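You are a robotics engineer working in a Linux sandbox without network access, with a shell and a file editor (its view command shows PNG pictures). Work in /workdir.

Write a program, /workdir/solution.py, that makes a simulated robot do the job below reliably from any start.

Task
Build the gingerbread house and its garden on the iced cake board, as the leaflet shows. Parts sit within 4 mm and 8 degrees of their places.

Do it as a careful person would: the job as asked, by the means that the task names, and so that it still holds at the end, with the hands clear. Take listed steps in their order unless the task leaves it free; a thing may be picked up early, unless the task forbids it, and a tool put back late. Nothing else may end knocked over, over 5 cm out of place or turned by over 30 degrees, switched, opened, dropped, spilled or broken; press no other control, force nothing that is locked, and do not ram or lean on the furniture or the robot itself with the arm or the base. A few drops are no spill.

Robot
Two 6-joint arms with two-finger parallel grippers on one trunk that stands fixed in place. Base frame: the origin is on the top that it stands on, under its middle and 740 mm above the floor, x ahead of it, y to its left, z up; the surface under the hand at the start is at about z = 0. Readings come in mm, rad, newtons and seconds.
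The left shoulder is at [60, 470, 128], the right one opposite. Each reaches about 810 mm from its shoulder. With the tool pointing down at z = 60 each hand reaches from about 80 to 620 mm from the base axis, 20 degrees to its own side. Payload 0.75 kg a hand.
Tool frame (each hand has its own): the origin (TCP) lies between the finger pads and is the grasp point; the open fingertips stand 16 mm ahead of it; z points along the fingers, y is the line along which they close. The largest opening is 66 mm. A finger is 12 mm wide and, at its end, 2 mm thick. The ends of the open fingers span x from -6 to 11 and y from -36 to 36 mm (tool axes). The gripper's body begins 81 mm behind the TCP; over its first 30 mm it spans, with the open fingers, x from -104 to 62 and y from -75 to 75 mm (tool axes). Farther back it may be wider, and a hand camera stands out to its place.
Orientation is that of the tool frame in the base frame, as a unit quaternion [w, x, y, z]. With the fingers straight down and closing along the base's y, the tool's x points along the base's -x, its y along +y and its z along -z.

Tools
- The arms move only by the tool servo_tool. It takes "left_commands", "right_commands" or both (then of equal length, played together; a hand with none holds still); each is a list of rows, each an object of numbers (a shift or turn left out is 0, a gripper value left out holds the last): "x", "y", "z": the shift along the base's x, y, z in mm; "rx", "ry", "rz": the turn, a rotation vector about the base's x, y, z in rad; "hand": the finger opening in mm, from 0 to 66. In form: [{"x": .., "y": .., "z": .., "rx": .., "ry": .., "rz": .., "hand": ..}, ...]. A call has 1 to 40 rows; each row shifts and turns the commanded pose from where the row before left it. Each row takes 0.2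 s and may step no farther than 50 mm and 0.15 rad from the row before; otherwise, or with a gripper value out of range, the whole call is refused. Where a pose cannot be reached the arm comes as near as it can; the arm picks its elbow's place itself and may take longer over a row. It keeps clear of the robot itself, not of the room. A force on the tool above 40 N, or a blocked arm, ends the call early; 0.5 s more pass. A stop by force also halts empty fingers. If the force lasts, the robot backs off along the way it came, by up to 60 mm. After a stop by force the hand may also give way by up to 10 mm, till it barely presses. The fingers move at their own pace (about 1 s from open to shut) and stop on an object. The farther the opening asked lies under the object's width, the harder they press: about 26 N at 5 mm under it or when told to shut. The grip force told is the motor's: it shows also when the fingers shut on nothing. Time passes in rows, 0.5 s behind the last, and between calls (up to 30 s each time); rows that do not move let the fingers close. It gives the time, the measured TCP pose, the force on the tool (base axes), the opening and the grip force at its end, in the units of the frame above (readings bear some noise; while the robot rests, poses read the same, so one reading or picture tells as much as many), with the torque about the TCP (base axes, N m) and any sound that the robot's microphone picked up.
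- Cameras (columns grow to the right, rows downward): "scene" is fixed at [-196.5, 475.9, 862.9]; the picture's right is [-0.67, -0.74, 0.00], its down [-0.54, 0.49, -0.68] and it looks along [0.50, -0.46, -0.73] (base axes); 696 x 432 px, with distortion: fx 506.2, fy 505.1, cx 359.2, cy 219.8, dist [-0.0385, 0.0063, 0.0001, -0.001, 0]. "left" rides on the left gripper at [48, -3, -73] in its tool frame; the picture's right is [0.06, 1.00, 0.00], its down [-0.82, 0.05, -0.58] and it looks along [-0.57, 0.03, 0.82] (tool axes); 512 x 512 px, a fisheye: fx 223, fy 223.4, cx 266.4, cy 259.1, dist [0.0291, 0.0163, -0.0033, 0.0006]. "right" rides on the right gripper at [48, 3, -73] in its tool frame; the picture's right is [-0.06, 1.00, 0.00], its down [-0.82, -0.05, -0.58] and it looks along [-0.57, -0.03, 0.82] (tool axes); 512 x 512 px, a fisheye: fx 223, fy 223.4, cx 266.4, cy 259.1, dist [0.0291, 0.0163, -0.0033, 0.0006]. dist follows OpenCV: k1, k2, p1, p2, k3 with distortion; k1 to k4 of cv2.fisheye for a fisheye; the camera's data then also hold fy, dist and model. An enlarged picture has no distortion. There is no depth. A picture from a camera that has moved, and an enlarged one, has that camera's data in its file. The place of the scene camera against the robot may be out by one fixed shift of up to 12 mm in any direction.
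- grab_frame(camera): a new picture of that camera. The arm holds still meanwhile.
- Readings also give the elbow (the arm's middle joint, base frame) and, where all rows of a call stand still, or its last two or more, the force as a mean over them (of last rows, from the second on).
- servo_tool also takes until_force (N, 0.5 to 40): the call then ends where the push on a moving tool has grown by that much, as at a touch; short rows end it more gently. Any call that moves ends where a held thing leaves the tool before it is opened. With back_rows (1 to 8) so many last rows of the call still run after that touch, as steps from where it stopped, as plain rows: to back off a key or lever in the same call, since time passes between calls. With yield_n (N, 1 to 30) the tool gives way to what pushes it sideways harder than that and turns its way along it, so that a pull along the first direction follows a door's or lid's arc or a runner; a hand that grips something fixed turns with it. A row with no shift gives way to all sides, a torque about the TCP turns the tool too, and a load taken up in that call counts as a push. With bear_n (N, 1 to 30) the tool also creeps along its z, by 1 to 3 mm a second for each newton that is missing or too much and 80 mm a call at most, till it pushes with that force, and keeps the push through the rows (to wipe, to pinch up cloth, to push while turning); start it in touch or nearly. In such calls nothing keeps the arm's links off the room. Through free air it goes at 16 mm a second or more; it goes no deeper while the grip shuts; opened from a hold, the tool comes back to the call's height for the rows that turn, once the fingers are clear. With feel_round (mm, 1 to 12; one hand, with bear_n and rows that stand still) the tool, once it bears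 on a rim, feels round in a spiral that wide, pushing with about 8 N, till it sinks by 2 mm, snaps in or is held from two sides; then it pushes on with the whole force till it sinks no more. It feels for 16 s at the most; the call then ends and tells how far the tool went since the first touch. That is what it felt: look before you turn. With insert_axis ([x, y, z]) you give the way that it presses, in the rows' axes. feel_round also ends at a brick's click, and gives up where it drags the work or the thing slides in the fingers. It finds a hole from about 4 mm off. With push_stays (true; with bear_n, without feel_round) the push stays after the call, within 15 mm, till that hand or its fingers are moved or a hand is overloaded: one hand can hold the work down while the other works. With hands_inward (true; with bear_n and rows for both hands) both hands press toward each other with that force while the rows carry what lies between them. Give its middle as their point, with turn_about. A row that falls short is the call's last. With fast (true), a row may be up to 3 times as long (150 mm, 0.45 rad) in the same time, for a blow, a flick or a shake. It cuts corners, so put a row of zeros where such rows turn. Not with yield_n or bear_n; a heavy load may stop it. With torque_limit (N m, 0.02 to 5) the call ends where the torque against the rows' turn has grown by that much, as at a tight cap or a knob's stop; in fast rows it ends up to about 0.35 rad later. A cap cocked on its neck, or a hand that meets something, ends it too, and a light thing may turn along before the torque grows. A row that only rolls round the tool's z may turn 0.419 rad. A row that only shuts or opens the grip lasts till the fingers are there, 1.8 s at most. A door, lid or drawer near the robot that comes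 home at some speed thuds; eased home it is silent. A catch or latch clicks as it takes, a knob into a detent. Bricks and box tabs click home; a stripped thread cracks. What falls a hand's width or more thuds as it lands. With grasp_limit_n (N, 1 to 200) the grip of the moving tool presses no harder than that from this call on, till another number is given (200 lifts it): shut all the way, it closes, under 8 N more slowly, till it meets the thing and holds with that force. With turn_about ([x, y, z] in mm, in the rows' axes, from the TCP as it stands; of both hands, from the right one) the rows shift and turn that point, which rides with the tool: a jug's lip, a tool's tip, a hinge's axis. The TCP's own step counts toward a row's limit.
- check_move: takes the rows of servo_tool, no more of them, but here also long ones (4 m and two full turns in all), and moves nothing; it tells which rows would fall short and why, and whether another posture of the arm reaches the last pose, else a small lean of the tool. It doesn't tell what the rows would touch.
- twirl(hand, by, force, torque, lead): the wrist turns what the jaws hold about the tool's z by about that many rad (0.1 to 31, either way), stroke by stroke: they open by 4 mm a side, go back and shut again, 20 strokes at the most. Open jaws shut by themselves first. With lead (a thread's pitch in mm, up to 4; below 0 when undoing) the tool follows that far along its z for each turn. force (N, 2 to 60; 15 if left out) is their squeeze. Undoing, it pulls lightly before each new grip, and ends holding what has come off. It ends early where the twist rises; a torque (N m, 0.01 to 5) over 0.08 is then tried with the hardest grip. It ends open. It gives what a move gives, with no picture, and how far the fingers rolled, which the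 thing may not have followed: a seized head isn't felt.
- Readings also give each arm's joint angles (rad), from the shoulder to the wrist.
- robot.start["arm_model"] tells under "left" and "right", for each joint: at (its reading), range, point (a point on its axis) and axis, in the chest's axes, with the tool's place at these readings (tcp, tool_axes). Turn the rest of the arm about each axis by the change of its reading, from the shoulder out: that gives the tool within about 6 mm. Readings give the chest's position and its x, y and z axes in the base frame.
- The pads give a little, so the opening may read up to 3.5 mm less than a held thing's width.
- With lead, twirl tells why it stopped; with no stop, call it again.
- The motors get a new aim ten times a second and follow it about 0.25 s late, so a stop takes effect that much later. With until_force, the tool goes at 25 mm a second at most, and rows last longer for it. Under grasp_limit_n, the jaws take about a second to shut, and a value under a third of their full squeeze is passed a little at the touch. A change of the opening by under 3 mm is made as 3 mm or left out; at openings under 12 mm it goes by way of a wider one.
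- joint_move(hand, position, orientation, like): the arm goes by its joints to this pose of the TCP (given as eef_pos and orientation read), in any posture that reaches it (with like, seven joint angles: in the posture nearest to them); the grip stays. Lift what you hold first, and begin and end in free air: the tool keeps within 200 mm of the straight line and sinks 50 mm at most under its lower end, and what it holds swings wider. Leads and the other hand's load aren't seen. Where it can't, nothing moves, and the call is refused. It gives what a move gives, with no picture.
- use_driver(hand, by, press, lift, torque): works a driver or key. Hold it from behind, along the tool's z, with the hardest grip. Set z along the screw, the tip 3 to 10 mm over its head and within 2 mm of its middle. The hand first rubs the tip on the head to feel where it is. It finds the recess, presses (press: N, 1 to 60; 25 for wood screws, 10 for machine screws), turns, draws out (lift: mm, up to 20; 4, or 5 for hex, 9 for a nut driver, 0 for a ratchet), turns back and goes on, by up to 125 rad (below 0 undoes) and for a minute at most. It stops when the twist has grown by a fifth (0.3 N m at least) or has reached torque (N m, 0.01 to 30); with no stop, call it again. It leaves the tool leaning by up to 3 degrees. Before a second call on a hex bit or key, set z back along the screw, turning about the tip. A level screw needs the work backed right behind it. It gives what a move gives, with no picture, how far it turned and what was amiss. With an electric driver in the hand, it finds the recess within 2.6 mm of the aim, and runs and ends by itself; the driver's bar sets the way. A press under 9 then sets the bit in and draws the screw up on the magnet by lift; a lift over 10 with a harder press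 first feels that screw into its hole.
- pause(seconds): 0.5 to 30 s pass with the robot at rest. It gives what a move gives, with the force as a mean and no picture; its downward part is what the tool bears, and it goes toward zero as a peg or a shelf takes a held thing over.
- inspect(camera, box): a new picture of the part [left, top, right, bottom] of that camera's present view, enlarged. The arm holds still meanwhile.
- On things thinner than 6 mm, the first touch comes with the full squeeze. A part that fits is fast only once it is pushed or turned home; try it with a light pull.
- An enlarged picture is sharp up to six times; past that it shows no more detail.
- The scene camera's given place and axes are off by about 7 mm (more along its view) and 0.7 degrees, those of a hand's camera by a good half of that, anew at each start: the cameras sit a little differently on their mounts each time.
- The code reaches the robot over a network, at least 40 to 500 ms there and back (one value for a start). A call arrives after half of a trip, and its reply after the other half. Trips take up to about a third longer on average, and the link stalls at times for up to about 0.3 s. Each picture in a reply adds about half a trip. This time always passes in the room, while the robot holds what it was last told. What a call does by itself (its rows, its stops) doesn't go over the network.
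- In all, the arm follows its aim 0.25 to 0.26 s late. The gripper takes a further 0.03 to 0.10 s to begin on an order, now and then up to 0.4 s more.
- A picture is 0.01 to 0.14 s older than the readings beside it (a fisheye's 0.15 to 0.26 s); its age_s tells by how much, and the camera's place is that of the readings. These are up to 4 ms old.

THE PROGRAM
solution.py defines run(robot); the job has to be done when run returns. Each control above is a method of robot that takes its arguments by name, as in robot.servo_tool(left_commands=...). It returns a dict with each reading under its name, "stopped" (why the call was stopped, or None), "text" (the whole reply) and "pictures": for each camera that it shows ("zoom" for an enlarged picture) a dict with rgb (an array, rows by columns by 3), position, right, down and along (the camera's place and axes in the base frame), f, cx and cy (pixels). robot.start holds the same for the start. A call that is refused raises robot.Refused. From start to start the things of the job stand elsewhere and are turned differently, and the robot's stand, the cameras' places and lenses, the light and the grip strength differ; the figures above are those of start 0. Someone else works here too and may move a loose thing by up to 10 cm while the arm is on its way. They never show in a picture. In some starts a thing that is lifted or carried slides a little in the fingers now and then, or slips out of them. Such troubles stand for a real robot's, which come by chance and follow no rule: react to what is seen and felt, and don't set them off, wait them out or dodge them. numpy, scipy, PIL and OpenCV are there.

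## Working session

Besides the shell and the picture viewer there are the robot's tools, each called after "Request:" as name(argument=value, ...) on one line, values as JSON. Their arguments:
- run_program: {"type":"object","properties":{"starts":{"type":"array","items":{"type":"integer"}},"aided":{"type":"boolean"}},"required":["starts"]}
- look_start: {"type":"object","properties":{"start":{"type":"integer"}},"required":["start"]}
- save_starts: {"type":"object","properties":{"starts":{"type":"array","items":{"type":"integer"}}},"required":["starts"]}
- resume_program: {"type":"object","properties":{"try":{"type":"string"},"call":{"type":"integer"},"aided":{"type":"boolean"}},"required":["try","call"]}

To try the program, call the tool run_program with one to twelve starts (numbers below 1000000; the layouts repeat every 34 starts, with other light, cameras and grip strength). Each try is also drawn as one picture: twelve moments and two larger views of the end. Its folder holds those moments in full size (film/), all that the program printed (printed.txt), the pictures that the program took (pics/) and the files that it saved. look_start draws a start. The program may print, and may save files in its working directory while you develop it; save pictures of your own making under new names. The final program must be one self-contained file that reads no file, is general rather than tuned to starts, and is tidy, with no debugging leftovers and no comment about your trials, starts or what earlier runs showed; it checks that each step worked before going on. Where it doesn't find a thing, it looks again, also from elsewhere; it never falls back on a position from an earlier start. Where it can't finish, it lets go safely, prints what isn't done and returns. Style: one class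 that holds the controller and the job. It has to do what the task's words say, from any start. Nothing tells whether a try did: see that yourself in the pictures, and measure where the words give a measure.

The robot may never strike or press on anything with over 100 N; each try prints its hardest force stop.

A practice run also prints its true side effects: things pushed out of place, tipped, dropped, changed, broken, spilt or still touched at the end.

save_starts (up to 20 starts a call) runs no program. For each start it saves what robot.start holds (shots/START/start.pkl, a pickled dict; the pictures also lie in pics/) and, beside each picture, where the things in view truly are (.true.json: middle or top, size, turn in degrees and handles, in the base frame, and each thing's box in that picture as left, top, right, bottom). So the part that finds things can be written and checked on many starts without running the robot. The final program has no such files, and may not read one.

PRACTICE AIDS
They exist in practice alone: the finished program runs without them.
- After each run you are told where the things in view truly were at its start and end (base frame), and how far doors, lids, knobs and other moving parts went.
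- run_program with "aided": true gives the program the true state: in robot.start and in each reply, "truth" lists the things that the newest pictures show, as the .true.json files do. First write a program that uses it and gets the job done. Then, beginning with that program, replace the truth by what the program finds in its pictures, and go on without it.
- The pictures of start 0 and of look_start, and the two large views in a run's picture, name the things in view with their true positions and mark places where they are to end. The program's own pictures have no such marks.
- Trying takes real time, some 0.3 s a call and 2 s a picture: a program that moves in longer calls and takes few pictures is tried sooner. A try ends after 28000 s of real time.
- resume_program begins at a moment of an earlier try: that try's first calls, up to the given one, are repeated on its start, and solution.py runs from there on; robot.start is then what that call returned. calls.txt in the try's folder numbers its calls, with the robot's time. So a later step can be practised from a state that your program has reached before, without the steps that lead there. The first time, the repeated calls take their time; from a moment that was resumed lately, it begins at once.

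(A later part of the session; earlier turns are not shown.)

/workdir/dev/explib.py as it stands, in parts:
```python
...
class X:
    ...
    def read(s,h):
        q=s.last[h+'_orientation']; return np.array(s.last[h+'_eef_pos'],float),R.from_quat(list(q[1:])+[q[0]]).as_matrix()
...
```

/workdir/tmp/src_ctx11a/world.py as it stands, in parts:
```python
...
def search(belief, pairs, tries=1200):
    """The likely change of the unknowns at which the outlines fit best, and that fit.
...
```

```bash
cd /workdir; cat src/geo.py src/vision.py src/world.py | cut -c1-170
```

```text
import numpy as np
import cv2
from types import SimpleNamespace as Record
from scipy.linalg import block_diag
from scipy.sparse.csgraph import dijkstra
from scipy.spatial import ConvexHull
from scipy.spatial.distance import cdist
from scipy.spatial.transform import Rotation


def changed(record, **changes):
    return Record(**{**vars(record), **changes})


# ---------------------------------------------------------------- poses

def unit(v):
    v = np.asarray(v, float)
    return v / np.maximum(np.linalg.norm(v, axis=-1, keepdims=True), 1e-12)


def turn(vector):
    """Rotation matrix of a rotation vector."""
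    return cv2.Rodrigues(np.asarray(vector, float).reshape(3, 1))[0]


def turn_vector(matrix):
    return Rotation.from_matrix(matrix[:3, :3]).as_rotvec()


def pose(x=0.0, y=0.0, z=0.0, yaw=0.0, pitch=0.0, roll=0.0):
    """A shift in mm and turns in degrees about z, then the new y, then the new x."""
    T = np.eye(4)
    T[:3, :3] = Rotation.from_euler('ZYX', [yaw, pitch, roll], degrees=True).as_matrix()
    T[:3, 3] = x, y, z
    return T


def frame(position, axes):
    T = np.eye(4)
    T[:3, :3], T[:3, 3] = axes, position
    return T


def inverse(T):
    return frame(-T[:3, :3].T @ T[:3, 3], T[:3, :3].T)


def carry(T, points):
    return np.asarray(points, float) @ T[:3, :3].T + T[:3, 3]


def nudged(T, step):
    """T shifted by step[:3] and turned about its origin by step[3:], both in the outer axes."""
    return frame(T[:3, 3] + step[:3], turn(step[3:]) @ T[:3, :3])


def gap(A, B):
    """The step that nudges A to B."""
    return np.r_[B[:3, 3] - A[:3, 3], turn_vector(B[:3, :3] @ A[:3, :3].T)]


def heading(T):
    return np.degrees(np.arctan2(T[1, 0], T[0, 0]))


def spread(*values):
    """Standard deviations of a pose: three in mm and three in degrees (or one of each)."""
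    values = np.repeat(values, 6 // len(values)).astype(float)
    return np.r_[values[:3], np.radians(values[3:])]


# ---------------------------------------------------------------- solids

def solid(*groups):
    """A rigid body from groups of (colour, list of point sets); each point set spans a convex piece."""
    pieces, edges = [], []
    for colour, clouds in groups:
        for cloud in clouds:
            cloud = np.asarray(cloud, float)
            hull = ConvexHull(cloud)
            planes = hull.equations[np.unique(hull.equations.round(4) + 0.0, axis=0, return_index=True)[1]]
            middle = (cloud.min(0) + cloud.max(0)) / 2
            for face, corners in enumerate(hull.simplices):
                for k, other in enumerate(hull.neighbors[face]):
                    a, b = hull.equations[face, :3], hull.equations[other, :3]
                    if other > face and a @ b < 0.9999:
                        edges.append((*cloud[np.delete(corners, k)], a, b, [len(pieces)] * 3))
            pieces.append((planes, middle, np.linalg.norm(cloud - middle, axis=1).max(), colour, cloud))
    planes = np.tile([0.0, 0.0, 0.0, -1.0], (len(pieces), max(len(p[0]) for p in pieces), 1))
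    for k, piece in enumerate(pieces):
        planes[k, :len(piece[0])] = piece[0]
    edges = np.array(edges)
    dots = [np.linspace(a, b, int(min(np.linalg.norm(b - a) / 4, 40)) + 2) for a, b in edges[:, :2]]
    clouds = [p[4] for p in pieces]
    lows, highs = np.array([c.min(0) for c in clouds]), np.array([c.max(0) for c in clouds])
    return Record(planes=planes, middles=np.array([p[1] for p in pieces]), radii=np.array([p[2] for p in pieces]),
                  colours=np.array([p[3] for p in pieces]), clouds=clouds, corners=np.vstack(clouds),
                  edges=edges[:, :4], owners=edges[:, 4, 0].astype(int), lows=lows, highs=highs,
                  dots=np.unique(np.vstack(dots).round(1), axis=0), middle=(lows.min(0) + highs.max(0)) / 2,
                  half=(highs.max(0) - lows.min(0)) / 2)


def squashed(body, share, axis, point):
    """A body that is pressed to a share of its size along an axis, about a point."""
    return solid(*[(colour, [cloud - (1 - share) * np.outer((cloud - point) @ axis, axis)])
                   for colour, cloud in zip(body.colours, body.clouds)])


def placed(body, T):
    return Record(body=body, T=T)


def plate(outline, thickness, y=0.0):
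    """A convex outline in x and z, made thick along y."""
    return np.array([(x, y + side * thickness / 2, z) for x, z in outline for side in (-1, 1)], float)


def block(xs, ys, zs):
    return np.array([(x, y, z) for x in xs for y in ys for z in zs], float)


def lathe(rings, x=0.0, y=0.0, sides=20):
    """A round piece about the z axis from (radius, height) pairs."""
    angles = np.arange(sides) * 2 * np.pi / sides
    return np.array([(x + r * np.cos(a), y + r * np.sin(a), z) for r, z in rings for a in angles])


def mirrored(clouds):
    return [np.asarray(cloud, float) * [side, 1, 1] for cloud in clouds for side in (1, -1)]


def cast(body, T, origin, rays):
    """Distance along each unit ray to the body at pose T (inf where it misses), and the piece that it meets."""
    start, rays = (origin - T[:3, 3]) @ T[:3, :3], rays @ T[:3, :3]
    offsets = body.middles - start
    along = rays @ offsets.T
    ray, piece = np.nonzero(((offsets ** 2).sum(1) - along ** 2 < body.radii ** 2) & (along > -body.radii))
    depth, met = np.full(len(rays), np.inf), np.zeros(len(rays), int)
    if len(ray):
        height = (body.planes[:, :, :3] @ start + body.planes[:, :, 3])[piece]
        rate = np.einsum('npk,nk->np', body.planes[piece, :, :3], rays[ray])
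        rate[rate == 0] = 1e-12
        crossing = -height / rate
        enter = np.where(rate < 0, crossing, 0.0).max(1).clip(0)
        hit = np.nonzero(enter < np.where(rate > 0, crossing, np.inf).min(1))[0]
        hit = hit[np.argsort(-enter[hit])]
        depth[ray[hit]], met[ray[hit]] = enter[hit], piece[hit]
    return depth, met


def distances(body, points, limit):
    """About how far points in the body's frame lie outside of it, up to limit; below zero within it."""
    result = np.full(len(points), float(limit))
    near = np.nonzero((np.abs(points - body.middle) < body.half + limit).all(1))[0]
    boxes = np.maximum(body.lows - points[near, None], points[near, None] - body.highs).max(-1)
    point, piece = np.nonzero(boxes < limit)
    heights = np.einsum('npk,nk->np', body.planes[piece, :, :3], points[near[point]]) + body.planes[piece, :, 3]
    np.minimum.at(result, near[point], np.maximum(heights.max(1), boxes[point, piece]))
    return result


def clearance(group, others, limit=12.0, floor=0.0):
    """The least distance between two groups of things, up to limit; the search ends below floor."""
    for a in group:
        back = inverse(a.T)
        for b in others:
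            T = back @ b.T
            apart, spans = carry(T, b.body.middle) - a.body.middle, np.abs(T[:3, :3])
            if (np.abs(apart) < a.body.half + spans @ b.body.half + limit).all() and \
                    (np.abs(apart @ T[:3, :3]) < b.body.half + a.body.half @ spans + limit).all():
                limit = distances(a.body, carry(T, b.body.dots), limit).min()
                if limit >= floor:
                    limit = distances(b.body, carry(inverse(T), a.body.dots), limit).min()
                if limit < floor:
                    return limit
    return limit


def rim(body, T, eye, step):
    """Points on the outlines of the body's pieces as seen from eye; step is their spacing as an angle.

    Gives the points, the outward directions (both in the body's frame) and their pieces."""
    eye = (eye - T[:3, 3]) @ T[:3, :3]
    a, b, first, second = body.edges.transpose(1, 0, 2)
    sight = unit((a + b) / 2 - eye)
    on = np.nonzero((first * sight).sum(1) * (second * sight).sum(1) < 0)[0]
    size = np.linalg.norm(np.cross(unit(a[on] - eye), unit(b[on] - eye)), axis=1) / step
    counts = np.floor(size + (on * 0.618) % 1).astype(int)
    edge = np.repeat(on, counts)
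    share = (np.arange(len(edge)) - np.repeat(np.cumsum(counts) - counts, counts) + 0.5) / np.repeat(counts, counts)
    points = a[edge] + share[:, None] * (b - a)[edge]
    out = unit(np.cross((b - a)[edge], points - eye))
    out *= np.sign((out * (first + second)[edge]).sum(1))[:, None]
    return points, out, body.owners[edge]


# ---------------------------------------------------------------- cameras

def project(view, points):
    """Pixels of points that are given in the camera's frame."""
    x, y, z = np.moveaxis(points, -1, 0)
    k = view.dist
    if view.model == 'fisheye':
        r = np.maximum(np.hypot(x, y), 1e-9)
        t = np.arctan2(r, z)
        t2 = np.minimum(t * t, 2.5)
        scale = t * (1 + t2 * (k[0] + t2 * (k[1] + t2 * (k[2] + t2 * k[3])))) / r
        x, y = x * scale, y * scale
    else:
        z = np.maximum(z, 1e-3)
        x, y = x / z, y / z
        if view.model == 'radial':
            r2 = np.minimum(x * x + y * y, 2.0)
            scale = 1 + r2 * (k[0] + r2 * (k[1] + r2 * k[4]))
            x, y = (x * scale + 2 * k[2] * x * y + k[3] * (r2 + 2 * x * x),
                    y * scale + 2 * k[3] * x * y + k[2] * (r2 + 2 * y * y))
    return np.stack([view.f * x + view.cx, view.fy * y + view.cy], -1)


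def unproject(view, pixels):
    """Unit rays of pixels, in the camera's frame."""
    pixels = np.asarray(pixels, float).reshape(-1, 1, 2)
    K = np.array([[view.f, 0, view.cx], [0, view.fy, view.cy], [0, 0, 1]])
    undo = cv2.fisheye.undistortPoints if view.model == 'fisheye' else cv2.undistortPoints
    return unit(np.c_[undo(pixels, K, view.dist)[:, 0], np.ones(len(pixels))])


def sample(image, pixels):
    """The image's values at pixels, interpolated; NaN outside of it."""
    flat = np.clip(pixels, -9, 9999).reshape(-1, 2).astype(np.float32)
    count = len(flat)
    flat = np.vstack([flat, np.zeros((1024 - count % 1024, 2), np.float32)]).reshape(-1, 1024, 2)
    values = cv2.remap(image, flat, None, cv2.INTER_LINEAR, borderMode=cv2.BORDER_CONSTANT, borderValue=(np.nan,) * 4)
    return values.reshape((-1,) + image.shape[2:])[:count].reshape(pixels.shape[:-1] + image.shape[2:])
from geo import *

# ---------------------------------------------------------------- pictures

BLUE, WHITE, GINGER, COCOA, GREEN, RED, YELLOW, STRIPED, BLACK, WOOD, OTHER = range(11)


def as_view(picture, tint=(1.0, 1.0, 1.0)):
    """A picture with its camera's lens and its pose as it was read, with the colour cast taken out."""
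    axes = np.stack([picture['right'], picture['down'], picture['along']], 1)
    u, _, v = np.linalg.svd(axes)
    model = picture.get('model', 'pinhole')
    return Record(raw=np.asarray(picture['rgb']), rgb=np.asarray(picture['rgb'], np.float32) / np.float32(tint),
                  read=frame(picture['position'], u @ v), model=model, f=float(picture['f']),
                  fy=float(picture.get('fy', picture['f'])), cx=picture['cx'] - 0.5, cy=picture['cy'] - 0.5,
                  dist=np.array(picture.get('dist', [0.0] * 5), float), masks={})


def white_of(pixels):
    """The colour cast and brightness of a camera, from pixels of which the bright grey ones show white things."""
    pixels = np.asarray(pixels, float).reshape(-1, 3)
    pale = pixels[(pixels.min(1) > 90) & (pixels.max(1) < 1.3 * pixels.min(1))]
    unclipped = pale[pale.max(1) < 252]
    if len(unclipped) < 20:
        return np.ones(3)
    cast_of_light = np.median(unclipped / unclipped[:, 1:2], axis=0)
    return cast_of_light * np.percentile(pale[:, 1], 70) / 215


def ramp(values, low, high):
    return np.clip((values - low) / (high - low), 0, 1)


def likeness(view, colour):
    """How much each pixel looks like one of the kit's colours, from 0 to 1."""
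    if colour not in view.masks:
        r, g, b = np.moveaxis(cv2.GaussianBlur(view.rgb, (0, 0), 0.8) + 6, -1, 0)
        warm, deep, top = np.log(r / g), np.log(g / b), np.maximum(r, g)
        view.masks[colour] = {
            BLUE: lambda: ramp(-warm - deep, 0.09, 0.22) * ramp(b, 35, 50),
            WHITE: lambda: ramp(np.abs(warm + deep), 0.36, 0.2) * ramp(np.abs(warm), 0.2, 0.1) * ramp(g, 70, 100),
            GINGER: lambda: ramp(warm, 0.33, 0.48) * ramp(deep, 0.05, 0.2),
            COCOA: lambda: ramp(warm, 0.14, 0.28) * ramp(top, 150, 115) * ramp(warm - deep, -0.08, 0.06),
            GREEN: lambda: ramp(-warm, 0.03, 0.2) * ramp(deep, 0.1, 0.25),
            RED: lambda: ramp(warm - 1.5 * deep.clip(0), 0.18, 0.42) * ramp(r, 30, 45),
            YELLOW: lambda: ramp(deep - warm, 0.33, 0.6) * ramp(np.abs(warm - 0.25), 0.25, 0.15),
            STRIPED: lambda: ramp(deep, 0.24, 0.12) * ramp(top, 50, 70),
            BLACK: lambda: ramp(top, 85, 60) * ramp(np.abs(warm), 0.22, 0.14) * ramp(np.abs(deep), 0.3, 0.2),
            WOOD: lambda: ramp(deep, 0.12, 0.24) * ramp(warm, -0.05, 0.03) * ramp(warm, 0.45, 0.33),
        }[colour]().astype(np.float32)
    return view.masks[colour]


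def first_met(things, origin, rays):
    """Depth, colour and thing's number of what each ray meets first."""
    depth, colour, which = np.full(len(rays), np.inf), np.full(len(rays), OTHER), np.full(len(rays), -1)
    for k, thing in enumerate(things):
        d, piece = cast(thing.body, thing.T, origin, rays)
        nearer = d < depth
        depth[nearer], colour[nearer], which[nearer] = d[nearer], thing.body.colours[piece[nearer]], k
    return depth, colour, which


def white_in(view, thing, things):
    """The camera's white, from the pixels that show a thing's white pieces."""
    pixels = block(np.arange(40, 470, 4), np.arange(40, 470, 4), [0])[:, :2]
    _, colour, which = first_met(things, view.T[:3, 3], unproject(view, pixels) @ view.T[:3, :3].T)
    own = (colour == WHITE) & np.array([each is thing for each in things])[which]
    return white_of(view.raw[pixels[own, 1].astype(int), pixels[own, 0].astype(int)])


def outline(view, thing, things, spacing=4.0, margin=2.5):
    """Points on the visible outline of a thing, with their outward directions and the colours on both sides."""
    eye = view.T[:3, 3]
    points, out, piece = rim(thing.body, thing.T, eye, spacing / view.f)
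    world = carry(thing.T, points)
    local = carry(inverse(view.T), world)
    pixels = project(view, local)
    reach = np.linalg.norm(local, axis=1)
    height, width = view.rgb.shape[:2]
    keep = (local[:, 2] > 0.4 * reach) & (pixels > 3).all(1) & (pixels < [width - 4, height - 4]).all(1)
    points, out, piece, world, reach = points[keep], out[keep], piece[keep], world[keep], reach[keep]
    aside = out @ thing.T[:3, :3].T * (reach / view.f)[:, None]
    rays = unit(np.vstack([world, world - margin * aside, world + 0.3 * aside, world + margin * aside]) - eye)
    depth, colour, which = (a.reshape(4, -1) for a in first_met(things, eye, rays))
    own = thing.body.colours[piece]
    keep = (depth[0] > reach - 0.6) & (colour[1] == own) & (colour[2] == colour[3])
    keep &= depth[2:].min(0) > reach * (1 - 3 * margin / view.f) - 2
    keep &= (colour[2] != own) | (depth[2] > reach + 6)
    flip = (own == OTHER) & (colour[2] == RED) & (depth[2] < reach + 6)
    keep &= (own != OTHER) | flip
    return Record(view=view, thing=thing, points=points[keep], out=np.where(flip[:, None], -out, out)[keep],
                  inside=np.where(flip, RED, own)[keep], outside=np.where(flip, OTHER, colour[2])[keep])


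def in_picture(line):
    """Pixels and outward normals of an outline's points."""
    view = line.view
    T = inverse(view.T) @ line.thing.T
    local = carry(T, line.points)
    pixels = project(view, local)
    along = project(view, local + 0.1 * unit(np.cross(local, line.out @ T[:3, :3].T))) - pixels
    normals = unit(along[:, ::-1] * [1, -1])
    outward = project(view, local + 0.1 * line.out @ T[:3, :3].T) - pixels
    return pixels, normals * np.sign((normals * outward).sum(1))[:, None]


def find_edges(line, reach):
    """Looks along each outline point's normal, up to reach pixels, for the edge of its colour."""
    view, half = line.view, 3
    pixels, normals = in_picture(line)
    count = len(pixels)
    steps = np.arange(-reach - 2 * half, reach + 2 * half + 1)
    path = pixels[:, None] + steps[:, None] * normals[:, None]
    across = 1.2 * (normals[:, ::-1] * [1, -1])[:, None]
    rgb = sum(sample(view.rgb, path + k * across) for k in (-1, 0, 1)) / 3
    like = np.zeros(path.shape[:2], np.float32)
    for colour in np.unique(line.inside):
        like[line.inside == colour] = sample(likeness(view, colour), path[line.inside == colour])
    dark = sample(likeness(view, BLACK), path)

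    def sides(values):
        inner = sum(values[:, half - k:values.shape[1] - half - k] for k in range(1, half + 1)) / half
        return inner, sum(values[:, half + k:values.shape[1] - half + k] for k in range(1, half + 1)) / half

    inner, outer = sides(like)
    mix = rgb - 0.6 * rgb.mean(-1, keepdims=True)
    before, after = sides(mix)
    contrast = np.linalg.norm(before - after, axis=-1)
    step = np.minimum(inner, outer) * ramp(contrast, 2, 14)
    score = np.where((line.inside == line.outside)[:, None], step, inner - outer)
    score = np.where(((line.inside == WHITE) & (line.outside == OTHER))[:, None], np.maximum(score, 0.7 * step), score)
    score = np.nan_to_num(score * np.where((line.outside == BLACK)[:, None], 1, 1 - sides(dark)[1]))[:, half:-half]
    offsets = steps[2 * half:-2 * half]
    best = np.argmax(score * np.exp(-0.5 * (offsets / (reach + 1.0)) ** 2), axis=1)
    rows = np.arange(count)
    way = unit((before - after)[rows, best + half])
    slope = np.nan_to_num(-np.gradient((mix * way[:, None]).sum(-1), axis=1)).clip(0)
    slope = cv2.GaussianBlur(slope, (5, 1), 0.9) if count else slope
    near = best[:, None] + 2 * half + np.arange(-2, 3)
    peak = near[rows, np.argmax(slope[rows[:, None], near], axis=1)]
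    left, middle, right = (slope[rows, peak + k] for k in (-1, 0, 1))
    bend = 2 * middle - left - right
    line.found = (score[rows, best] > 0.35) & (middle >= left) & (middle >= right) & (bend > 1e-3)
    line.offsets = steps[peak] + 0.5 * (right - left) / np.maximum(bend, 1e-3)
    line.targets, line.normals = pixels + line.offsets[:, None] * normals, normals
    return line


def pixel_rates(view, world):
    """How the pixels of points move as the points move along the outer axes."""
    local = carry(inverse(view.T), world)
    return np.stack([project(view, local + 0.05 * axis) - project(view, local - 0.05 * axis)
                     for axis in view.T[:3, :3]], -1) / 0.1


def stencil(view, thing, things, widths=(2, 5, 9), limit=400):
    """Points just within and just around a thing's outline, with the colour that they have or lack."""
    line = outline(view, thing, things, spacing=3.0)
    keep = line.inside != line.outside
    eye, world = view.T[:3, 3], carry(thing.T, line.points[keep])
    aside = line.out[keep] @ thing.T[:3, :3].T * np.linalg.norm(world - eye, axis=1)[:, None] / view.f
    steps = np.r_[widths, np.negative(widths)]
    points = (world + steps[:, None, None] * aside).reshape(-1, 3)
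    colours, within = np.tile(line.inside[keep], len(steps)), np.repeat(steps < 0, len(world))
    met = first_met(things, eye, unit(points - eye))[1]
    chosen = np.nonzero((met == colours) == within)[0]
    chosen = np.random.default_rng(0).permutation(chosen)[:limit]
    within = within[chosen]
    weights = np.where(within, 1 / max(within.sum(), 8), -1 / max((~within).sum(), 8))
    return Record(view=view, points=points[chosen], colours=colours[chosen], weights=weights)


def agreement(marks, moved=None):
    """How well a stencil fits its picture, up to 1; moved holds its points for many poses."""
    pixels = project(marks.view, carry(inverse(marks.view.T), marks.points if moved is None else moved))
    total = np.zeros(pixels.shape[:-2])
    for colour in np.unique(marks.colours):
        own = marks.colours == colour
        total += np.nan_to_num(sample(likeness(marks.view, colour), pixels[..., own, :])) @ marks.weights[own]
    return total


def lead(view, thing, T, things):
    """Of the pixels that tell a thing at T from one where it is believed: how many more speak for T, and their count."""
    pixels = block(np.arange(4, 508, 3), np.arange(4, 508, 3), [0])[:, :2]
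    rays, eye = unproject(view, pixels) @ view.T[:3, :3].T, view.T[:3, 3]
    here, there = (np.isfinite(cast(thing.body, each, eye, rays)[0]) for each in (thing.T, T))
    pixels, rays = pixels[here | there].astype(int), rays[here | there]
    here, there = (first_met([each] + [other for other in things if other is not thing], eye, rays)[1]
                   for each in (thing, placed(thing.body, T)))
    colour = thing.body.colours[0]
    tells = (here == colour) != (there == colour)
    votes = np.where(there == colour, 1, -1) * (2 * likeness(view, colour)[pixels[:, 1], pixels[:, 0]] - 1)
    return votes[tells].sum(), tells.sum()
from vision import *
from arm import *

# ---------------------------------------------------------------- what the robot believes
# Arms, cameras and things form a tree of frames. One Kalman filter holds the errors of all of them.


def add_node(belief, parent, local, sigma=None, **more):
    """A new frame at local on its parent; with sigma, its pose is among the unknowns."""
    item = Record(parent=parent, local=local, slot=None, **more)
    if sigma is not None:
        item.slot = slice(len(belief.P), len(belief.P) + len(sigma))
        belief.P = block_diag(belief.P, np.diag(sigma ** 2))
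    belief.nodes.append(item)
    settle(belief)
    return item


def about(rates, lever):
    """Shifts and turns of a rigid body, taken at a point that lies lever away."""
    return np.vstack([rates[:3] + np.cross(rates[3:].T, lever).T, rates[3:]])


def settle(belief):
    """Works out each frame's pose T, and the rates at which it moves with the unknowns."""
    def depth(item):
        return 0 if item.parent is None else 1 + depth(item.parent)

    for item in sorted(belief.nodes, key=depth):
        item.rates = np.zeros((6, len(belief.P)))
        if hasattr(item, 'q'):
            shares = error_shares(item.hand, item.q)
            q = item.q + shares @ item.local
            item.T, item.rates[:, item.slot] = forward(item.hand, q), jacobian(item.hand, q) @ shares
            continue
        base = np.eye(4) if item.parent is None else item.parent.T
        item.T = base @ item.local
        if item.parent is not None:
            item.rates = about(item.parent.rates, item.T[:3, 3] - base[:3, 3])
        if item.slot is not None:
            item.rates[:3, item.slot][:, :3] = item.rates[3:, item.slot][:, 3:] = base[:3, :3]
    for view in belief.views:
        view.T = view.camera.T


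def shift(belief, step):
    for item in belief.nodes:
        if item.slot is not None:
            item.local = item.local + step[item.slot] if hasattr(item, 'q') else nudged(item.local, step[item.slot])
    settle(belief)


def remember(belief):
    return belief.P.copy(), [item.local for item in belief.nodes]


def recall(belief, memory):
    belief.P = memory[0].copy()
    for item, local in zip(belief.nodes, memory[1]):
        item.local = local
    settle(belief)


def loosen(belief, item, sigma, axes=np.eye(3), keep=1.0, pivot=(0, 0, 0)):
    """Adds doubt about a frame's pose along the given axes of its parent, with turns about pivot on the frame."""
    belief.P[item.slot] *= keep
    belief.P[:, item.slot] *= keep
    root = about(np.kron(np.eye(2), axes) * sigma, -item.local[:3, :3] @ pivot)
    belief.P[item.slot, item.slot] += root @ root.T


def reparent(belief, item, parent):
    """Hangs a frame on another parent, where it is; the doubt about it goes along."""
    base = np.eye(4) if parent is None else parent.T
    own = item.rates - (0 if parent is None else about(parent.rates, item.T[:3, 3] - base[:3, 3]))
    change = np.eye(len(belief.P))
    change[item.slot] = np.kron(np.eye(2), base[:3, :3].T) @ own
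    belief.P = change @ belief.P @ change.T
    item.parent, item.local = parent, inverse(base) @ item.T
    loosen(belief, item, spread(0.05, 0.05))
    settle(belief)


def relative_rates(view, thing, point):
    """How a thing moves against a camera with the unknowns, as a shift of point and a turn about it."""
    return about(thing.rates, point - thing.T[:3, 3]) - about(view.camera.rates, point - view.T[:3, 3])


def search(belief, pairs, tries=1200):
    """The likely change of the unknowns at which the outlines fit best, and that fit.

    Each of the pairs holds a view, a thing, and all the things that may hide it there."""
    stencils = [(stencil(*pair, limit=max(120, 400 // len(pairs))), pair[1]) for pair in pairs]
    stencils = [(marks, thing, marks.points.mean(0)) for marks, thing in stencils if len(marks.points) > 12]
    if not stencils:
        return np.zeros(len(belief.P)), 0.0
    rates = [relative_rates(marks.view, thing, centre) for marks, thing, centre in stencils]
    motion = 0
    for (marks, _, centre), rate in zip(stencils, rates):
        moves = pixel_rates(marks.view, marks.points)
        J = np.concatenate([moves, np.cross((marks.points - centre)[:, None], moves)], -1).reshape(-1, 6)
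        motion = motion + rate.T @ (J.T @ J) @ rate / len(marks.points) / len(stencils)
    root = np.linalg.cholesky(belief.P + 1e-12 * np.eye(len(belief.P)))
    sizes, ways = np.linalg.eigh(root.T @ motion @ root)
    sizes, ways = sizes[-6:].clip(0), root @ ways[:, -6:]
    rng = np.random.default_rng(1)
    pool = np.vstack([np.zeros(6), rng.normal(size=(int(np.clip(sizes.sum() * 6, 100, tries)), 6)) * 1.2])
    for pixels in (6.0, 4.0, 2.5, 1.5, 1.0, 0.7):
        fit = 0
        for (marks, _, centre), rate in zip(stencils, rates):
            steps = pool @ (rate @ ways).T
            turns = Rotation.from_rotvec(steps[:, 3:]).as_matrix().transpose(0, 2, 1)
            fit = fit + agreement(marks, (marks.points - centre) @ turns + (centre + steps[:, :3])[:, None])
        order = np.argsort(0.003 * (pool ** 2).sum(1) - fit / len(stencils))
        best, quality = pool[order[0]], fit[order[0]] / len(stencils)
        elite = pool[order[:int(6 * pixels) + 4]]
        scatter = 0.7 * rng.normal(size=(200, 6)) / np.sqrt(2 + sizes / pixels ** 2)
        pool = np.vstack([elite, elite[rng.integers(len(elite), size=200)] + scatter])
    return ways @ best, float(quality)


def misses(line):
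    """For the edges found on an outline: how they move as the thing shifts and turns, how far off they lie, and their noise."""
    view, normals = line.view, line.normals[line.found]
    points = carry(line.thing.T, line.points[line.found])
    local = carry(inverse(view.T), points)
    pull = np.einsum('nk,nkj->nj', normals, pixel_rates(view, points))
    return (np.c_[pull, np.cross(points - line.thing.T[:3, 3], pull)],
            ((line.targets[line.found] - project(view, local)) * normals).sum(1),
            0.6 ** 2 + (0.25 * view.f / np.linalg.norm(local, axis=1)) ** 2)


def evidence(belief, lines, scale, power):
    """The normal equations of the edges found, with those that lie far off weighed down."""
    H, g = np.zeros_like(belief.P), np.zeros(len(belief.P))
    for line in lines:
        if line.found.any():
            J, miss, noise = misses(line)
            weight = 1 / (1 + miss ** 2 / (scale ** 2 + noise / 3)) ** power / (noise + scale ** 2)
            rate = relative_rates(line.view, line.thing, line.thing.T[:3, 3])
            H += rate.T @ (J.T @ (J * weight[:, None])) @ rate
            g += rate.T @ (J.T @ (weight * miss))
    return H, g


def widening(line, axis, sigma):
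    """By what share a thing looks wider along an axis of its own than its outline, if it may also lie a little otherwise."""
    if line.found.sum() < 20:
        return 0.0
    J, miss, noise = misses(line)
    J = np.c_[J * spread(1, 1), sigma * (J[:, :3] @ line.thing.T[:3, :3] @ axis) * (line.points[line.found] @ axis)]
    step = np.zeros(7)
    for scale in (9, 4, 2, 1, 0, 0):
        weight = 1 / (noise + scale + 2 * (miss - J @ step) ** 2)
        step = np.linalg.solve(J.T @ (J * weight[:, None]) + np.eye(7), J.T @ (weight * miss))
    return sigma * step[6]


def refine(belief, pairs, moved):
    """Fits the unknowns, which have been moved from their prior, to the pairs' edges; gives the outlines."""
    for reach, scale, power in ((6, 2.5, 1), (4, 1.5, 1), (3, 0.8, 2), (2, 0.5, 2)):
        lines = [find_edges(outline(*pair), reach) for pair in pairs]
        for _ in range(3):
            H, g = evidence(belief, lines, scale, power)
            after = np.linalg.solve(np.eye(len(g)) + belief.P @ H, belief.P)
            step = after @ (g + H @ moved) - moved
            shift(belief, step)
            moved = moved + step
    belief.P = (after + after.T) / 2
    return lines


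def pinned(view, **more):
    """A picture that is taken to lie just where it now is believed to."""
    return changed(view, camera=Record(rates=np.zeros((6, 6))), **more)


def on_trial(body, T, sigma):
    """A belief of its own about one thing, to try a pose or a shape in pinned pictures; gives both."""
    trial = Record(P=np.zeros((0, 0)), nodes=[], views=[])
    return trial, add_node(trial, None, T, sigma, body=body)
```

```bash
cd /workdir; cat dev/ed.py; ls runs | tail -20; cat > tmp/stalls.py <<'E'
import re,sys,glob,numpy as np
for f in sorted(glob.glob('/workdir/runs/018_*/log.txt')):
    L=open(f).read().split('\n'); name=None; seq=[]
    for l in L:
        m=re.search(r'ROUTE (.*?) \[',l)
        if m: name=m[1]
        m=re.search(r'(down lost|app) (.*?) \[.*\[(.*?)\]$',l)
        if m:
            F=[float(x) for x in m[3].replace(',',' ').split()]
            seq.append((m[1][0],m[2],F))
        if 'DOWN' in l:
            if name=='roof' or 'DOWN 0' not in l:
                print(f.split('/')[3][-2:],name,l.split('DOWN')[1],' | '.join('%s %s z%.0f h%.0f'%(a,b.replace('lost ','L'),F[2],np.hypot(*F[:2])) for a,b,F in seq[-3:]))
            seq=[]
E
python3 tmp/stalls.py | cut -c1-200
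```

```text
def sub(f,a,b):
    s=open('/workdir/'+f).read(); assert s.count(a)==1,(f,a,s.count(a)); open('/workdir/'+f,'w').write(s.replace(a,b))
def between(f,a,b,new):
    """replace from a (inclusive) to b (exclusive)"""
    s=open('/workdir/'+f).read(); assert s.count(a)==1,(f,a,s.count(a)); i=s.index(a); j=s.index(b,i) if b else len(s); open('/workdir/'+f,'w').write(s[:i]+new+s[j:])
017_start46
017_start47
017_start48
017_start49
017_start50
017_start51
018_start68
018_start69
018_start72
018_start75
018_start79
018_start80
018_start81
018_start87
020_start102
020_start103
020_start104
020_start105
020_start106
020_start107
68 roof  0 True height -0.8 top 0.3 d 1.9 h 4.2 z2 h14 | d 1.2 h 2.5 z-4 h21 | d 0.2 h 0.5 z6 h7
68 roof  0 True height 16.7 top 17.2 a 1.00 L0.0 z3 h19 | d 0.0 h 12.7 z-5 h6 | d 6.8 h 15.9 z-5 h25
68 roof  1 True height 26.7 top 27.5 a 2.17 L0.0 z4 h25 | a 1.56 L0.4 z-5 h8 | a 6.81 L6.5 z-7 h26
68 roof  2 True height 0.4 top 2.0 d 0.6 h 7.9 z-3 h22 | d 0.0 h 2.7 z6 h12 | d 0.0 h 1.0 z-3 h22
68 pointed tree  1 True height 62.7 top 66.7 d 2.3 h 62.3 z16 h5 | d 2.6 h 61.2 z20 h5 | d 4.1 h 60.9 z22 h2
68 pointed tree  2 True height 62.2 top 62.6 d 1.2 h 63.7 z14 h4 | d 2.5 h 63.3 z17 h2 | d 3.9 h 62.9 z16 h1
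68 pointed tree  3 True height 32.2 top 32.5 d 1.3 h 34.0 z17 h6 | d 2.7 h 33.6 z19 h4 | d 4.4 h 33.4 z21 h3
68 pointed tree  4 True height 29.1 top 29.4 d 0.0 h 31.5 z10 h2 | d 1.6 h 31.3 z11 h2 | d 3.0 h 30.9 z14 h2
68 pointed tree  5 True height 0.9 top 1.6 d 0.0 h 3.4 z18 h8 | d 1.7 h 3.2 z30 h1 | d 3.2 h 2.8 z34 h1
68 fence  1 True height 2.9 top 3.1 d 0.0 h 2.6 z4 h19 | d 2.4 h 2.8 z9 h8 | d 4.2 h 2.7 z16 h11
68 fence  2 True height 0.4 top 0.5 d 0.0 h 2.3 z4 h18 | d 1.9 h 2.2 z13 h5 | d 3.1 h 1.7 z16 h5
69 window gable  1 True height 5.0 top 5.0 d 0.0 h 2.0 z9 h18 | d 2.0 h 2.0 z6 h18 | d 4.0 h 2.0 z9 h17
69 window gable  2 True height 0.9 top 1.0 d 1.1 h 1.6 z8 h7 | d 3.0 h 1.6 z9 h10 | d 5.3 h 1.8 z11 h19
69 doorway gable  1 True height 3.6 top 4.0 d 0.0 h 1.9 z4 h18 | d 2.1 h 2.0 z12 h14 | d 4.2 h 2.1 z6 h13
69 doorway gable  2 True height 5.3 top 5.4 d 0.0 h 2.3 z1 h22 | d 1.7 h 2.0 z3 h5 | d 3.1 h 1.7 z12 h15
69 doorway gable  3 True height 5.1 top 5.4 d 0.9 h 1.5 z9 h1 | d 2.9 h 1.5 z16 h9 | d 4.7 h 1.4 z18 h13
69 doorway gable  4 True height 5.7 top 5.8 d 0.0 h 2.3 z-1 h2 | d 1.7 h 2.1 z10 h11 | d 3.3 h 1.8 z13 h15
69 doorway gable  5 True height 6.2 top 6.7 d 0.0 h 1.9 z9 h7 | d 2.0 h 1.8 z13 h14 | d 3.8 h 1.7 z14 h14
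69 doorway gable  6 True height 5.8 top 6.0 d 0.5 h 2.3 z5 h16 | d 2.7 h 2.5 z5 h21 | d 4.2 h 2.1 z13 h16
69 wall  1 True height 1.9 top 1.9 d 0.0 h 2.8 z0 h11 | d 1.0 h 2.2 z4 h2 | d 1.0 h 0.9 z14 h10
69 roof  0 True height 4.7 top 8.7 d 0.3 h 5.1 z9 h5 | d 0.3 h 3.8 z3 h12 | d 0.0 h -2.8 z3 h14
69 roof  1 True height 5.5 top 8.9 d 0.0 h 4.2 z1 h23 | d 0.0 h 1.5 z1 h26 | d 0.0 h -0.6 z4 h12
69 roof  2 True height 7.8 top 15.2 d 0.0 h 2.6 z3 h23 | d 1.2 h 2.1 z1 h17 | d 0.4 h 0.2 z9 h7
69 roof  3 True height 33.9 top 36.6 a 1.94 L0.0 z2 h25 | a 0.29 L0.0 z1 h24 | a 10.40 L6.3 z-1 h20
69 roof  4 True height 3.6 top 8.6 d 0.0 h 5.2 z0 h16 | d 0.0 h 1.9 z-0 h22 | d 0.0 h -0.6 z11 h9
69 roof  0 True height 25.3 top 40.1 a 1.35 L5.3 z26 h3 | d 1.4 h 19.2 z27 h16 | d 3.0 h 18.9 z28 h11
72 wall  1 True height 0.4 top 0.5 d 0.0 h 3.0 z3 h6 | d 1.1 h 2.4 z7 h2 | d 3.6 h 2.7 z9 h13
72 roof  0 True height -1.2 top 0.2 d 0.0 h 1.7 z-1 h13 | d 1.3 h 1.2 z3 h7 | d 2.2 h 0.5 z7 h3
72 roof  0 True height -0.4 top -0.2 d 0.3 h 1.7 z0 h13 | d 2.1 h 1.6 z2 h8 | d 2.5 h 0.5 z8 h2
72 chimney  1 True height 0.3 top 0.5 d 0.0 h 2.5 z6 h25 | d 0.8 h 1.8 z7 h24 | d 1.5 h 0.9 z7 h23
72 split-top tree  1 True height 0.6 top 0.7 d 0.0 h 2.6 z7 h2 | d 1.9 h 2.6 z10 h2 | d 3.8 h 2.5 z12 h9
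72 pointed tree  1 True height 34.4 top 34.5 d 0.0 h 23.9 z8 h12 | d 1.6 h 23.6 z12 h10 | d 3.4 h 23.5 z15 h13
72 pointed tree  2 True height 33.4 top 33.5 d 0.6 h 23.9 z11 h6 | d 2.3 h 23.7 z14 h14 | d 4.2 h 23.6 z16 h13
72 pointed tree  3 True height 32.5 top 33.0 d 0.8 h 20.9 z12 h6 | d 2.2 h 20.5 z17 h14 | d 3.9 h 20.3 z18 h13
72 pointed tree  4 True height 34.6 top 34.9 d 0.0 h 23.4 z10 h15 | d 2.0 h 23.4 z7 h8 | d 3.9 h 23.3 z13 h1
72 pointed tree  5 True height 32.7 top 33.0 d 0.0 h 20.8 z13 h14 | d 1.5 h 20.5 z13 h7 | d 3.2 h 20.3 z14 h5
72 pointed tree  6 True height 33.5 top 33.5 d 0.0 h 24.0 z4 h4 | d 1.6 h 23.7 z15 h13 | d 3.4 h 23.6 z16 h12
72 pointed tree  1 True height 8.6 top 8.7 a -0.23 L0.0 z5 h2 | d 0.2 h 3.7 z5 h3 | d 0.0 h -0.5 z4 h1
72 pointed tree  1 True height 0.5 top 0.5 d 0.0 h 2.1 z8 h0 | d 2.2 h 2.2 z12 h2 | d 4.2 h 2.2 z18 h2
75 wall  1 True height 1.2 top 1.2 d 0.0 h 2.5 z3 h25 | d 2.0 h 2.6 z6 h21 | d 4.0 h 2.6 z14 h18
75 roof  0 True height -0.7 top 0.8 d 0.0 h 1.6 z4 h8 | d 1.4 h 1.2 z5 h5 | d 0.2 h -0.9 z4 h5
75 roof  0 True height 13.3 top 10.2 d 1.2 h 14.9 z8 h7 | d 2.3 h 14.3 z3 h11 | d 3.2 h 13.6 z10 h5
75 roof  1 True height 0.4 top 1.6 d 0.3 h 9.6 z5 h4 | d 0.0 h 7.4 z10 h11 | d 0.0 h -0.3 z4 h3
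79 wall  1 True height 0.4 top 0.4 d 0.4 h 2.4 z11 h11 | d 2.2 h 2.3 z14 h17 | d 4.1 h 2.2 z16 h18
79 roof  0 True height -0.8 top 0.7 d 1.8 h 2.4 z-0 h20 | d 1.8 h 1.0 z6 h5 | d 0.5 h -1.2 z13 h9
79 roof  0 True height 0.3 top 0.6 d 0.0 h 2.9 z2 h21 | d 1.6 h 2.7 z4 h21 | d 3.2 h 2.4 z7 h9
79 pointed tree  1 True height 31.5 top 33.6 d 1.2 h 23.3 z17 h9 | d 2.5 h 22.8 z19 h10 | d 3.4 h 22.1 z18 h8
79 pointed tree  2 True height 29.1 top 29.2 d 0.0 h 20.6 z13 h10 | d 2.0 h 20.6 z13 h11 | d 3.7 h 20.4 z14 h9
79 pointed tree  3 True height 31.7 top 32.6 a 0.21 L5.8 z14 h5 | d 2.0 h 23.3 z17 h4 | d 3.5 h 23.0 z19 h9
79 pointed tree  4 True height 31.8 top 32.2 d 0.0 h 24.1 z6 h2 | d 1.6 h 23.8 z12 h6 | d 3.1 h 23.5 z14 h10
79 pointed tree  5 True height 9.8 top 10.1 d 1.0 h 1.6 z10 h6 | d 2.5 h 1.3 z16 h6 | d 4.2 h 1.1 z16 h4
79 fence  1 True height 0.4 top 0.5 d 0.0 h 2.4 z7 h3 | d 1.9 h 2.3 z14 h11 | d 3.8 h 2.3 z5 h11
80 wall  1 True height 55.6 top 55.7 d 2.7 h 71.8 z0 h8 | d 0.0 h 61.4 z-4 h3 | d 6.4 h 64.4 z-7 h9
80 wall  2 True height 19.0 top 19.3 d 0.6 h 27.7 z-2 h14 | d 2.3 h 27.5 z2 h4 | d 4.0 h 27.3 z1 h9
80 wall  3 True height 1.1 top 1.8 d 1.3 h 3.9 z1 h7 | d 1.1 h 2.5 z2 h21 | d 3.1 h 2.5 z7 h14
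80 roof  0 True height 2.9 top 6.7 d 0.3 h 1.8 z11 h6 | d 1.7 h 1.4 z12 h14 | d 3.4 h 1.2 z13 h15
80 roof  1 True height -1.0 top 0.9 d 0.0 h 6.0 z6 h10 | d 0.0 h 1.2 z3 h5 | d 0.0 h -2.0 z5 h9
80 roof  0 True height -2.2 top -1.4 d 0.0 h 3.9 z2 h1 | d 0.0 h 1.1 z3 h1 | d 0.2 h -0.1 z5 h1
80 pointed tree  1 True height 29.2 top 29.7 d 1.4 h 20.2 z14 h12 | d 2.9 h 19.8 z13 h0 | d 5.0 h 19.9 z8 h9
80 pointed tree  2 True height 32.0 top 32.2 a 0.43 L5.2 z19 h12 | a 0.39 L5.6 z11 h5 | a 0.71 L6.3 z8 h11
80 pointed tree  3 True height 8.2 top 8.6 d 0.0 h 4.7 z5 h4 | d 0.0 h 1.9 z5 h3 | d 0.3 h 0.8 z7 h3
80 pointed tree  1 True height 27.4 top 33.1 d 0.0 h 27.7 z12 h1 | d 1.6 h 27.4 z17 h3 | d 3.3 h 27.3 z17 h4
80 pointed tree  2 True height 0.6 top 0.6 d 0.0 h 2.9 z7 h2 | d 2.2 h 3.0 z9 h5 | d 4.2 h 3.1 z12 h2
81 wall  1 True height 22.0 top 22.2 d 0.0 h 26.2 z-1 h19 | d 0.0 h 22.7 z-5 h9 | d 3.1 h 23.4 z1 h6
81 wall  2 True height 5.0 top 5.2 d 0.0 h 2.3 z8 h14 | d 1.9 h 2.2 z10 h9 | d 3.9 h 2.2 z16 h17
81 wall  3 True height 0.1 top 0.2 d 0.0 h 2.1 z-2 h20 | d 1.9 h 2.0 z2 h20 | d 3.9 h 2.0 z6 h13
81 roof  0 True height -0.3 top -0.5 d 0.1 h 5.6 z4 h1 | d 0.0 h 2.1 z7 h6 | d 0.1 h 0.8 z7 h7
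81 roof  0 True height -1.5 top -0.4 d 0.0 h 1.9 z6 h7 | d 1.4 h 1.5 z0 h22 | d 2.7 h 1.0 z2 h16
87 wall  1 True height 0.1 top 2.0 d 1.1 h 2.1 z7 h4 | d 2.6 h 1.7 z7 h2 | d 4.5 h 1.7 z10 h7
87 roof  0 True height -0.4 top 0.6 d 0.0 h 4.3 z5 h1 | d 0.1 h 3.0 z7 h1 | d 0.0 h -1.0 z6 h3
87 roof  0 True height 5.2 top 8.1 d 0.0 h 7.9 z4 h19 | d 1.7 h 7.7 z3 h17 | d 3.4 h 7.5 z4 h17
87 roof  1 True height 13.3 top 12.8 d 0.1 h 15.6 z1 h20 | d 1.4 h 15.1 z2 h20 | d 3.4 h 15.1 z3 h8
87 roof  2 True height -1.3 top 2.7 d 1.6 h 2.2 z2 h19 | d 2.5 h 1.5 z5 h13 | d 1.6 h -0.4 z6 h5
87 split-top tree  1 True height 0.4 top 0.4 d 0.0 h 2.8 z4 h3 | d 1.7 h 2.6 z4 h15 | d 3.6 h 2.5 z8 h2
87 pointed tree  1 True height 9.2 top 9.2 d 0.0 h 6.5 z5 h2 | d 0.0 h 3.3 z5 h1 | d 0.0 h 0.5 z4 h1
87 pointed tree  1 True height 29.8 top 29.9 d 2.8 h 33.6 z-2 h17 | d 3.0 h 32.4 z1 h9 | d 4.8 h 32.3 z2 h4
87 pointed tree  2 True height 32.3 top 32.6 a 0.34 L2.0 z-4 h10 | d 1.7 h 34.0 z1 h6 | d 3.6 h 33.9 z5 h16
87 pointed tree  3 True height 0.7 top 0.9 d 0.0 h 2.6 z6 h3 | d 1.8 h 2.4 z9 h10 | d 3.8 h 2.5 z7 h3
87 fence  1 True height 1.1 top 1.1 d 0.0 h 2.4 z1 h14 | d 1.5 h 2.0 z3 h11 | d 3.3 h 1.9 z11 h2
```

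```bash
cd /workdir; ls tmp | grep src; ls runs/018_start72 | grep -v '^v0' | grep -v '^v1'; diff <(sed -n '/def seat_of/,/def route_for/p' tmp/src_ctx10a/job.py) <(sed -n '/def seat_of/,/def route_for/p' src/job.py) | cut -c1-170; cat dev/seg.py
```

```text
src_ctx10a
src_ctx11a
src_ctx7
src_ctx9a
calls.txt
film
film.png
log.txt
noway1261.pkl
noway1441.pkl
pics
printed.txt
rows.pkl
snap
solution.py
start.pkl
survey74.pkl
17a18,23
>     def doubt_neighbours(self, part, goal):
>         """Allows that the parts which a part joins have been pushed aside or have sprung back; one alone leans easily."""
>         others = self.neighbours(part, goal)
>         for other in others:
>             loosen(self.belief, other, spread(0.4, 0.4, 0.2, *[2.0 if len(others) == 1 else 0.7] * 2, 0.6))
> 
46c52
<         sideways = np.linalg.svd([up])[2][1:]
---
>         sideways = np.array([np.cross(self.board.T[:3, 1], up), self.board.T[:3, 1]])
77,78c83
<             for other in self.neighbours(part, goal):
<                 loosen(self.belief, other, spread(0.5, 0.7))
---
>             self.doubt_neighbours(part, goal)
86a92
>             self.doubt_neighbours(part, goal)
92,93c98
<         for other in self.neighbours(part, goal):
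<             loosen(self.belief, other, spread(0.5, 0.7))
---
>         self.doubt_neighbours(part, goal)
"""seg.py run name k: the log of the k-th fitting of a part, thinned"""
import sys,re
L=open('/workdir/runs/%s/log.txt'%sys.argv[1]).read().split('\n'); idx=[i for i,l in enumerate(L) if 'ROUTE '+sys.argv[2] in l]; i=idx[int(sys.argv[3])]
j=next(k for k in range(i+1,len(L)) if 'ROUTE' in L[k] or k==len(L)-1); seg=L[i:j]
g=max([k for k,l in enumerate(seg) if 'grasped' in l] or [0]); print(seg[0][:250]); seg=seg[g:]
for k,l in enumerate(seg):
    if 'squash' in l or ' board q' in l or l.startswith(' ') or 'round' in l: continue
    if '  app' in l and k+1<len(seg) and '  app' in seg[k+1]: continue
    if '  down' in l and k+2<len(seg) and '  down' in seg[k+2] and k%2: continue
    print(re.sub(r" +"," ",re.sub(r"\['.*'\] ","",re.sub(r'^\[(\d+) \d+s\]',r'\1',l)))[:140])
```

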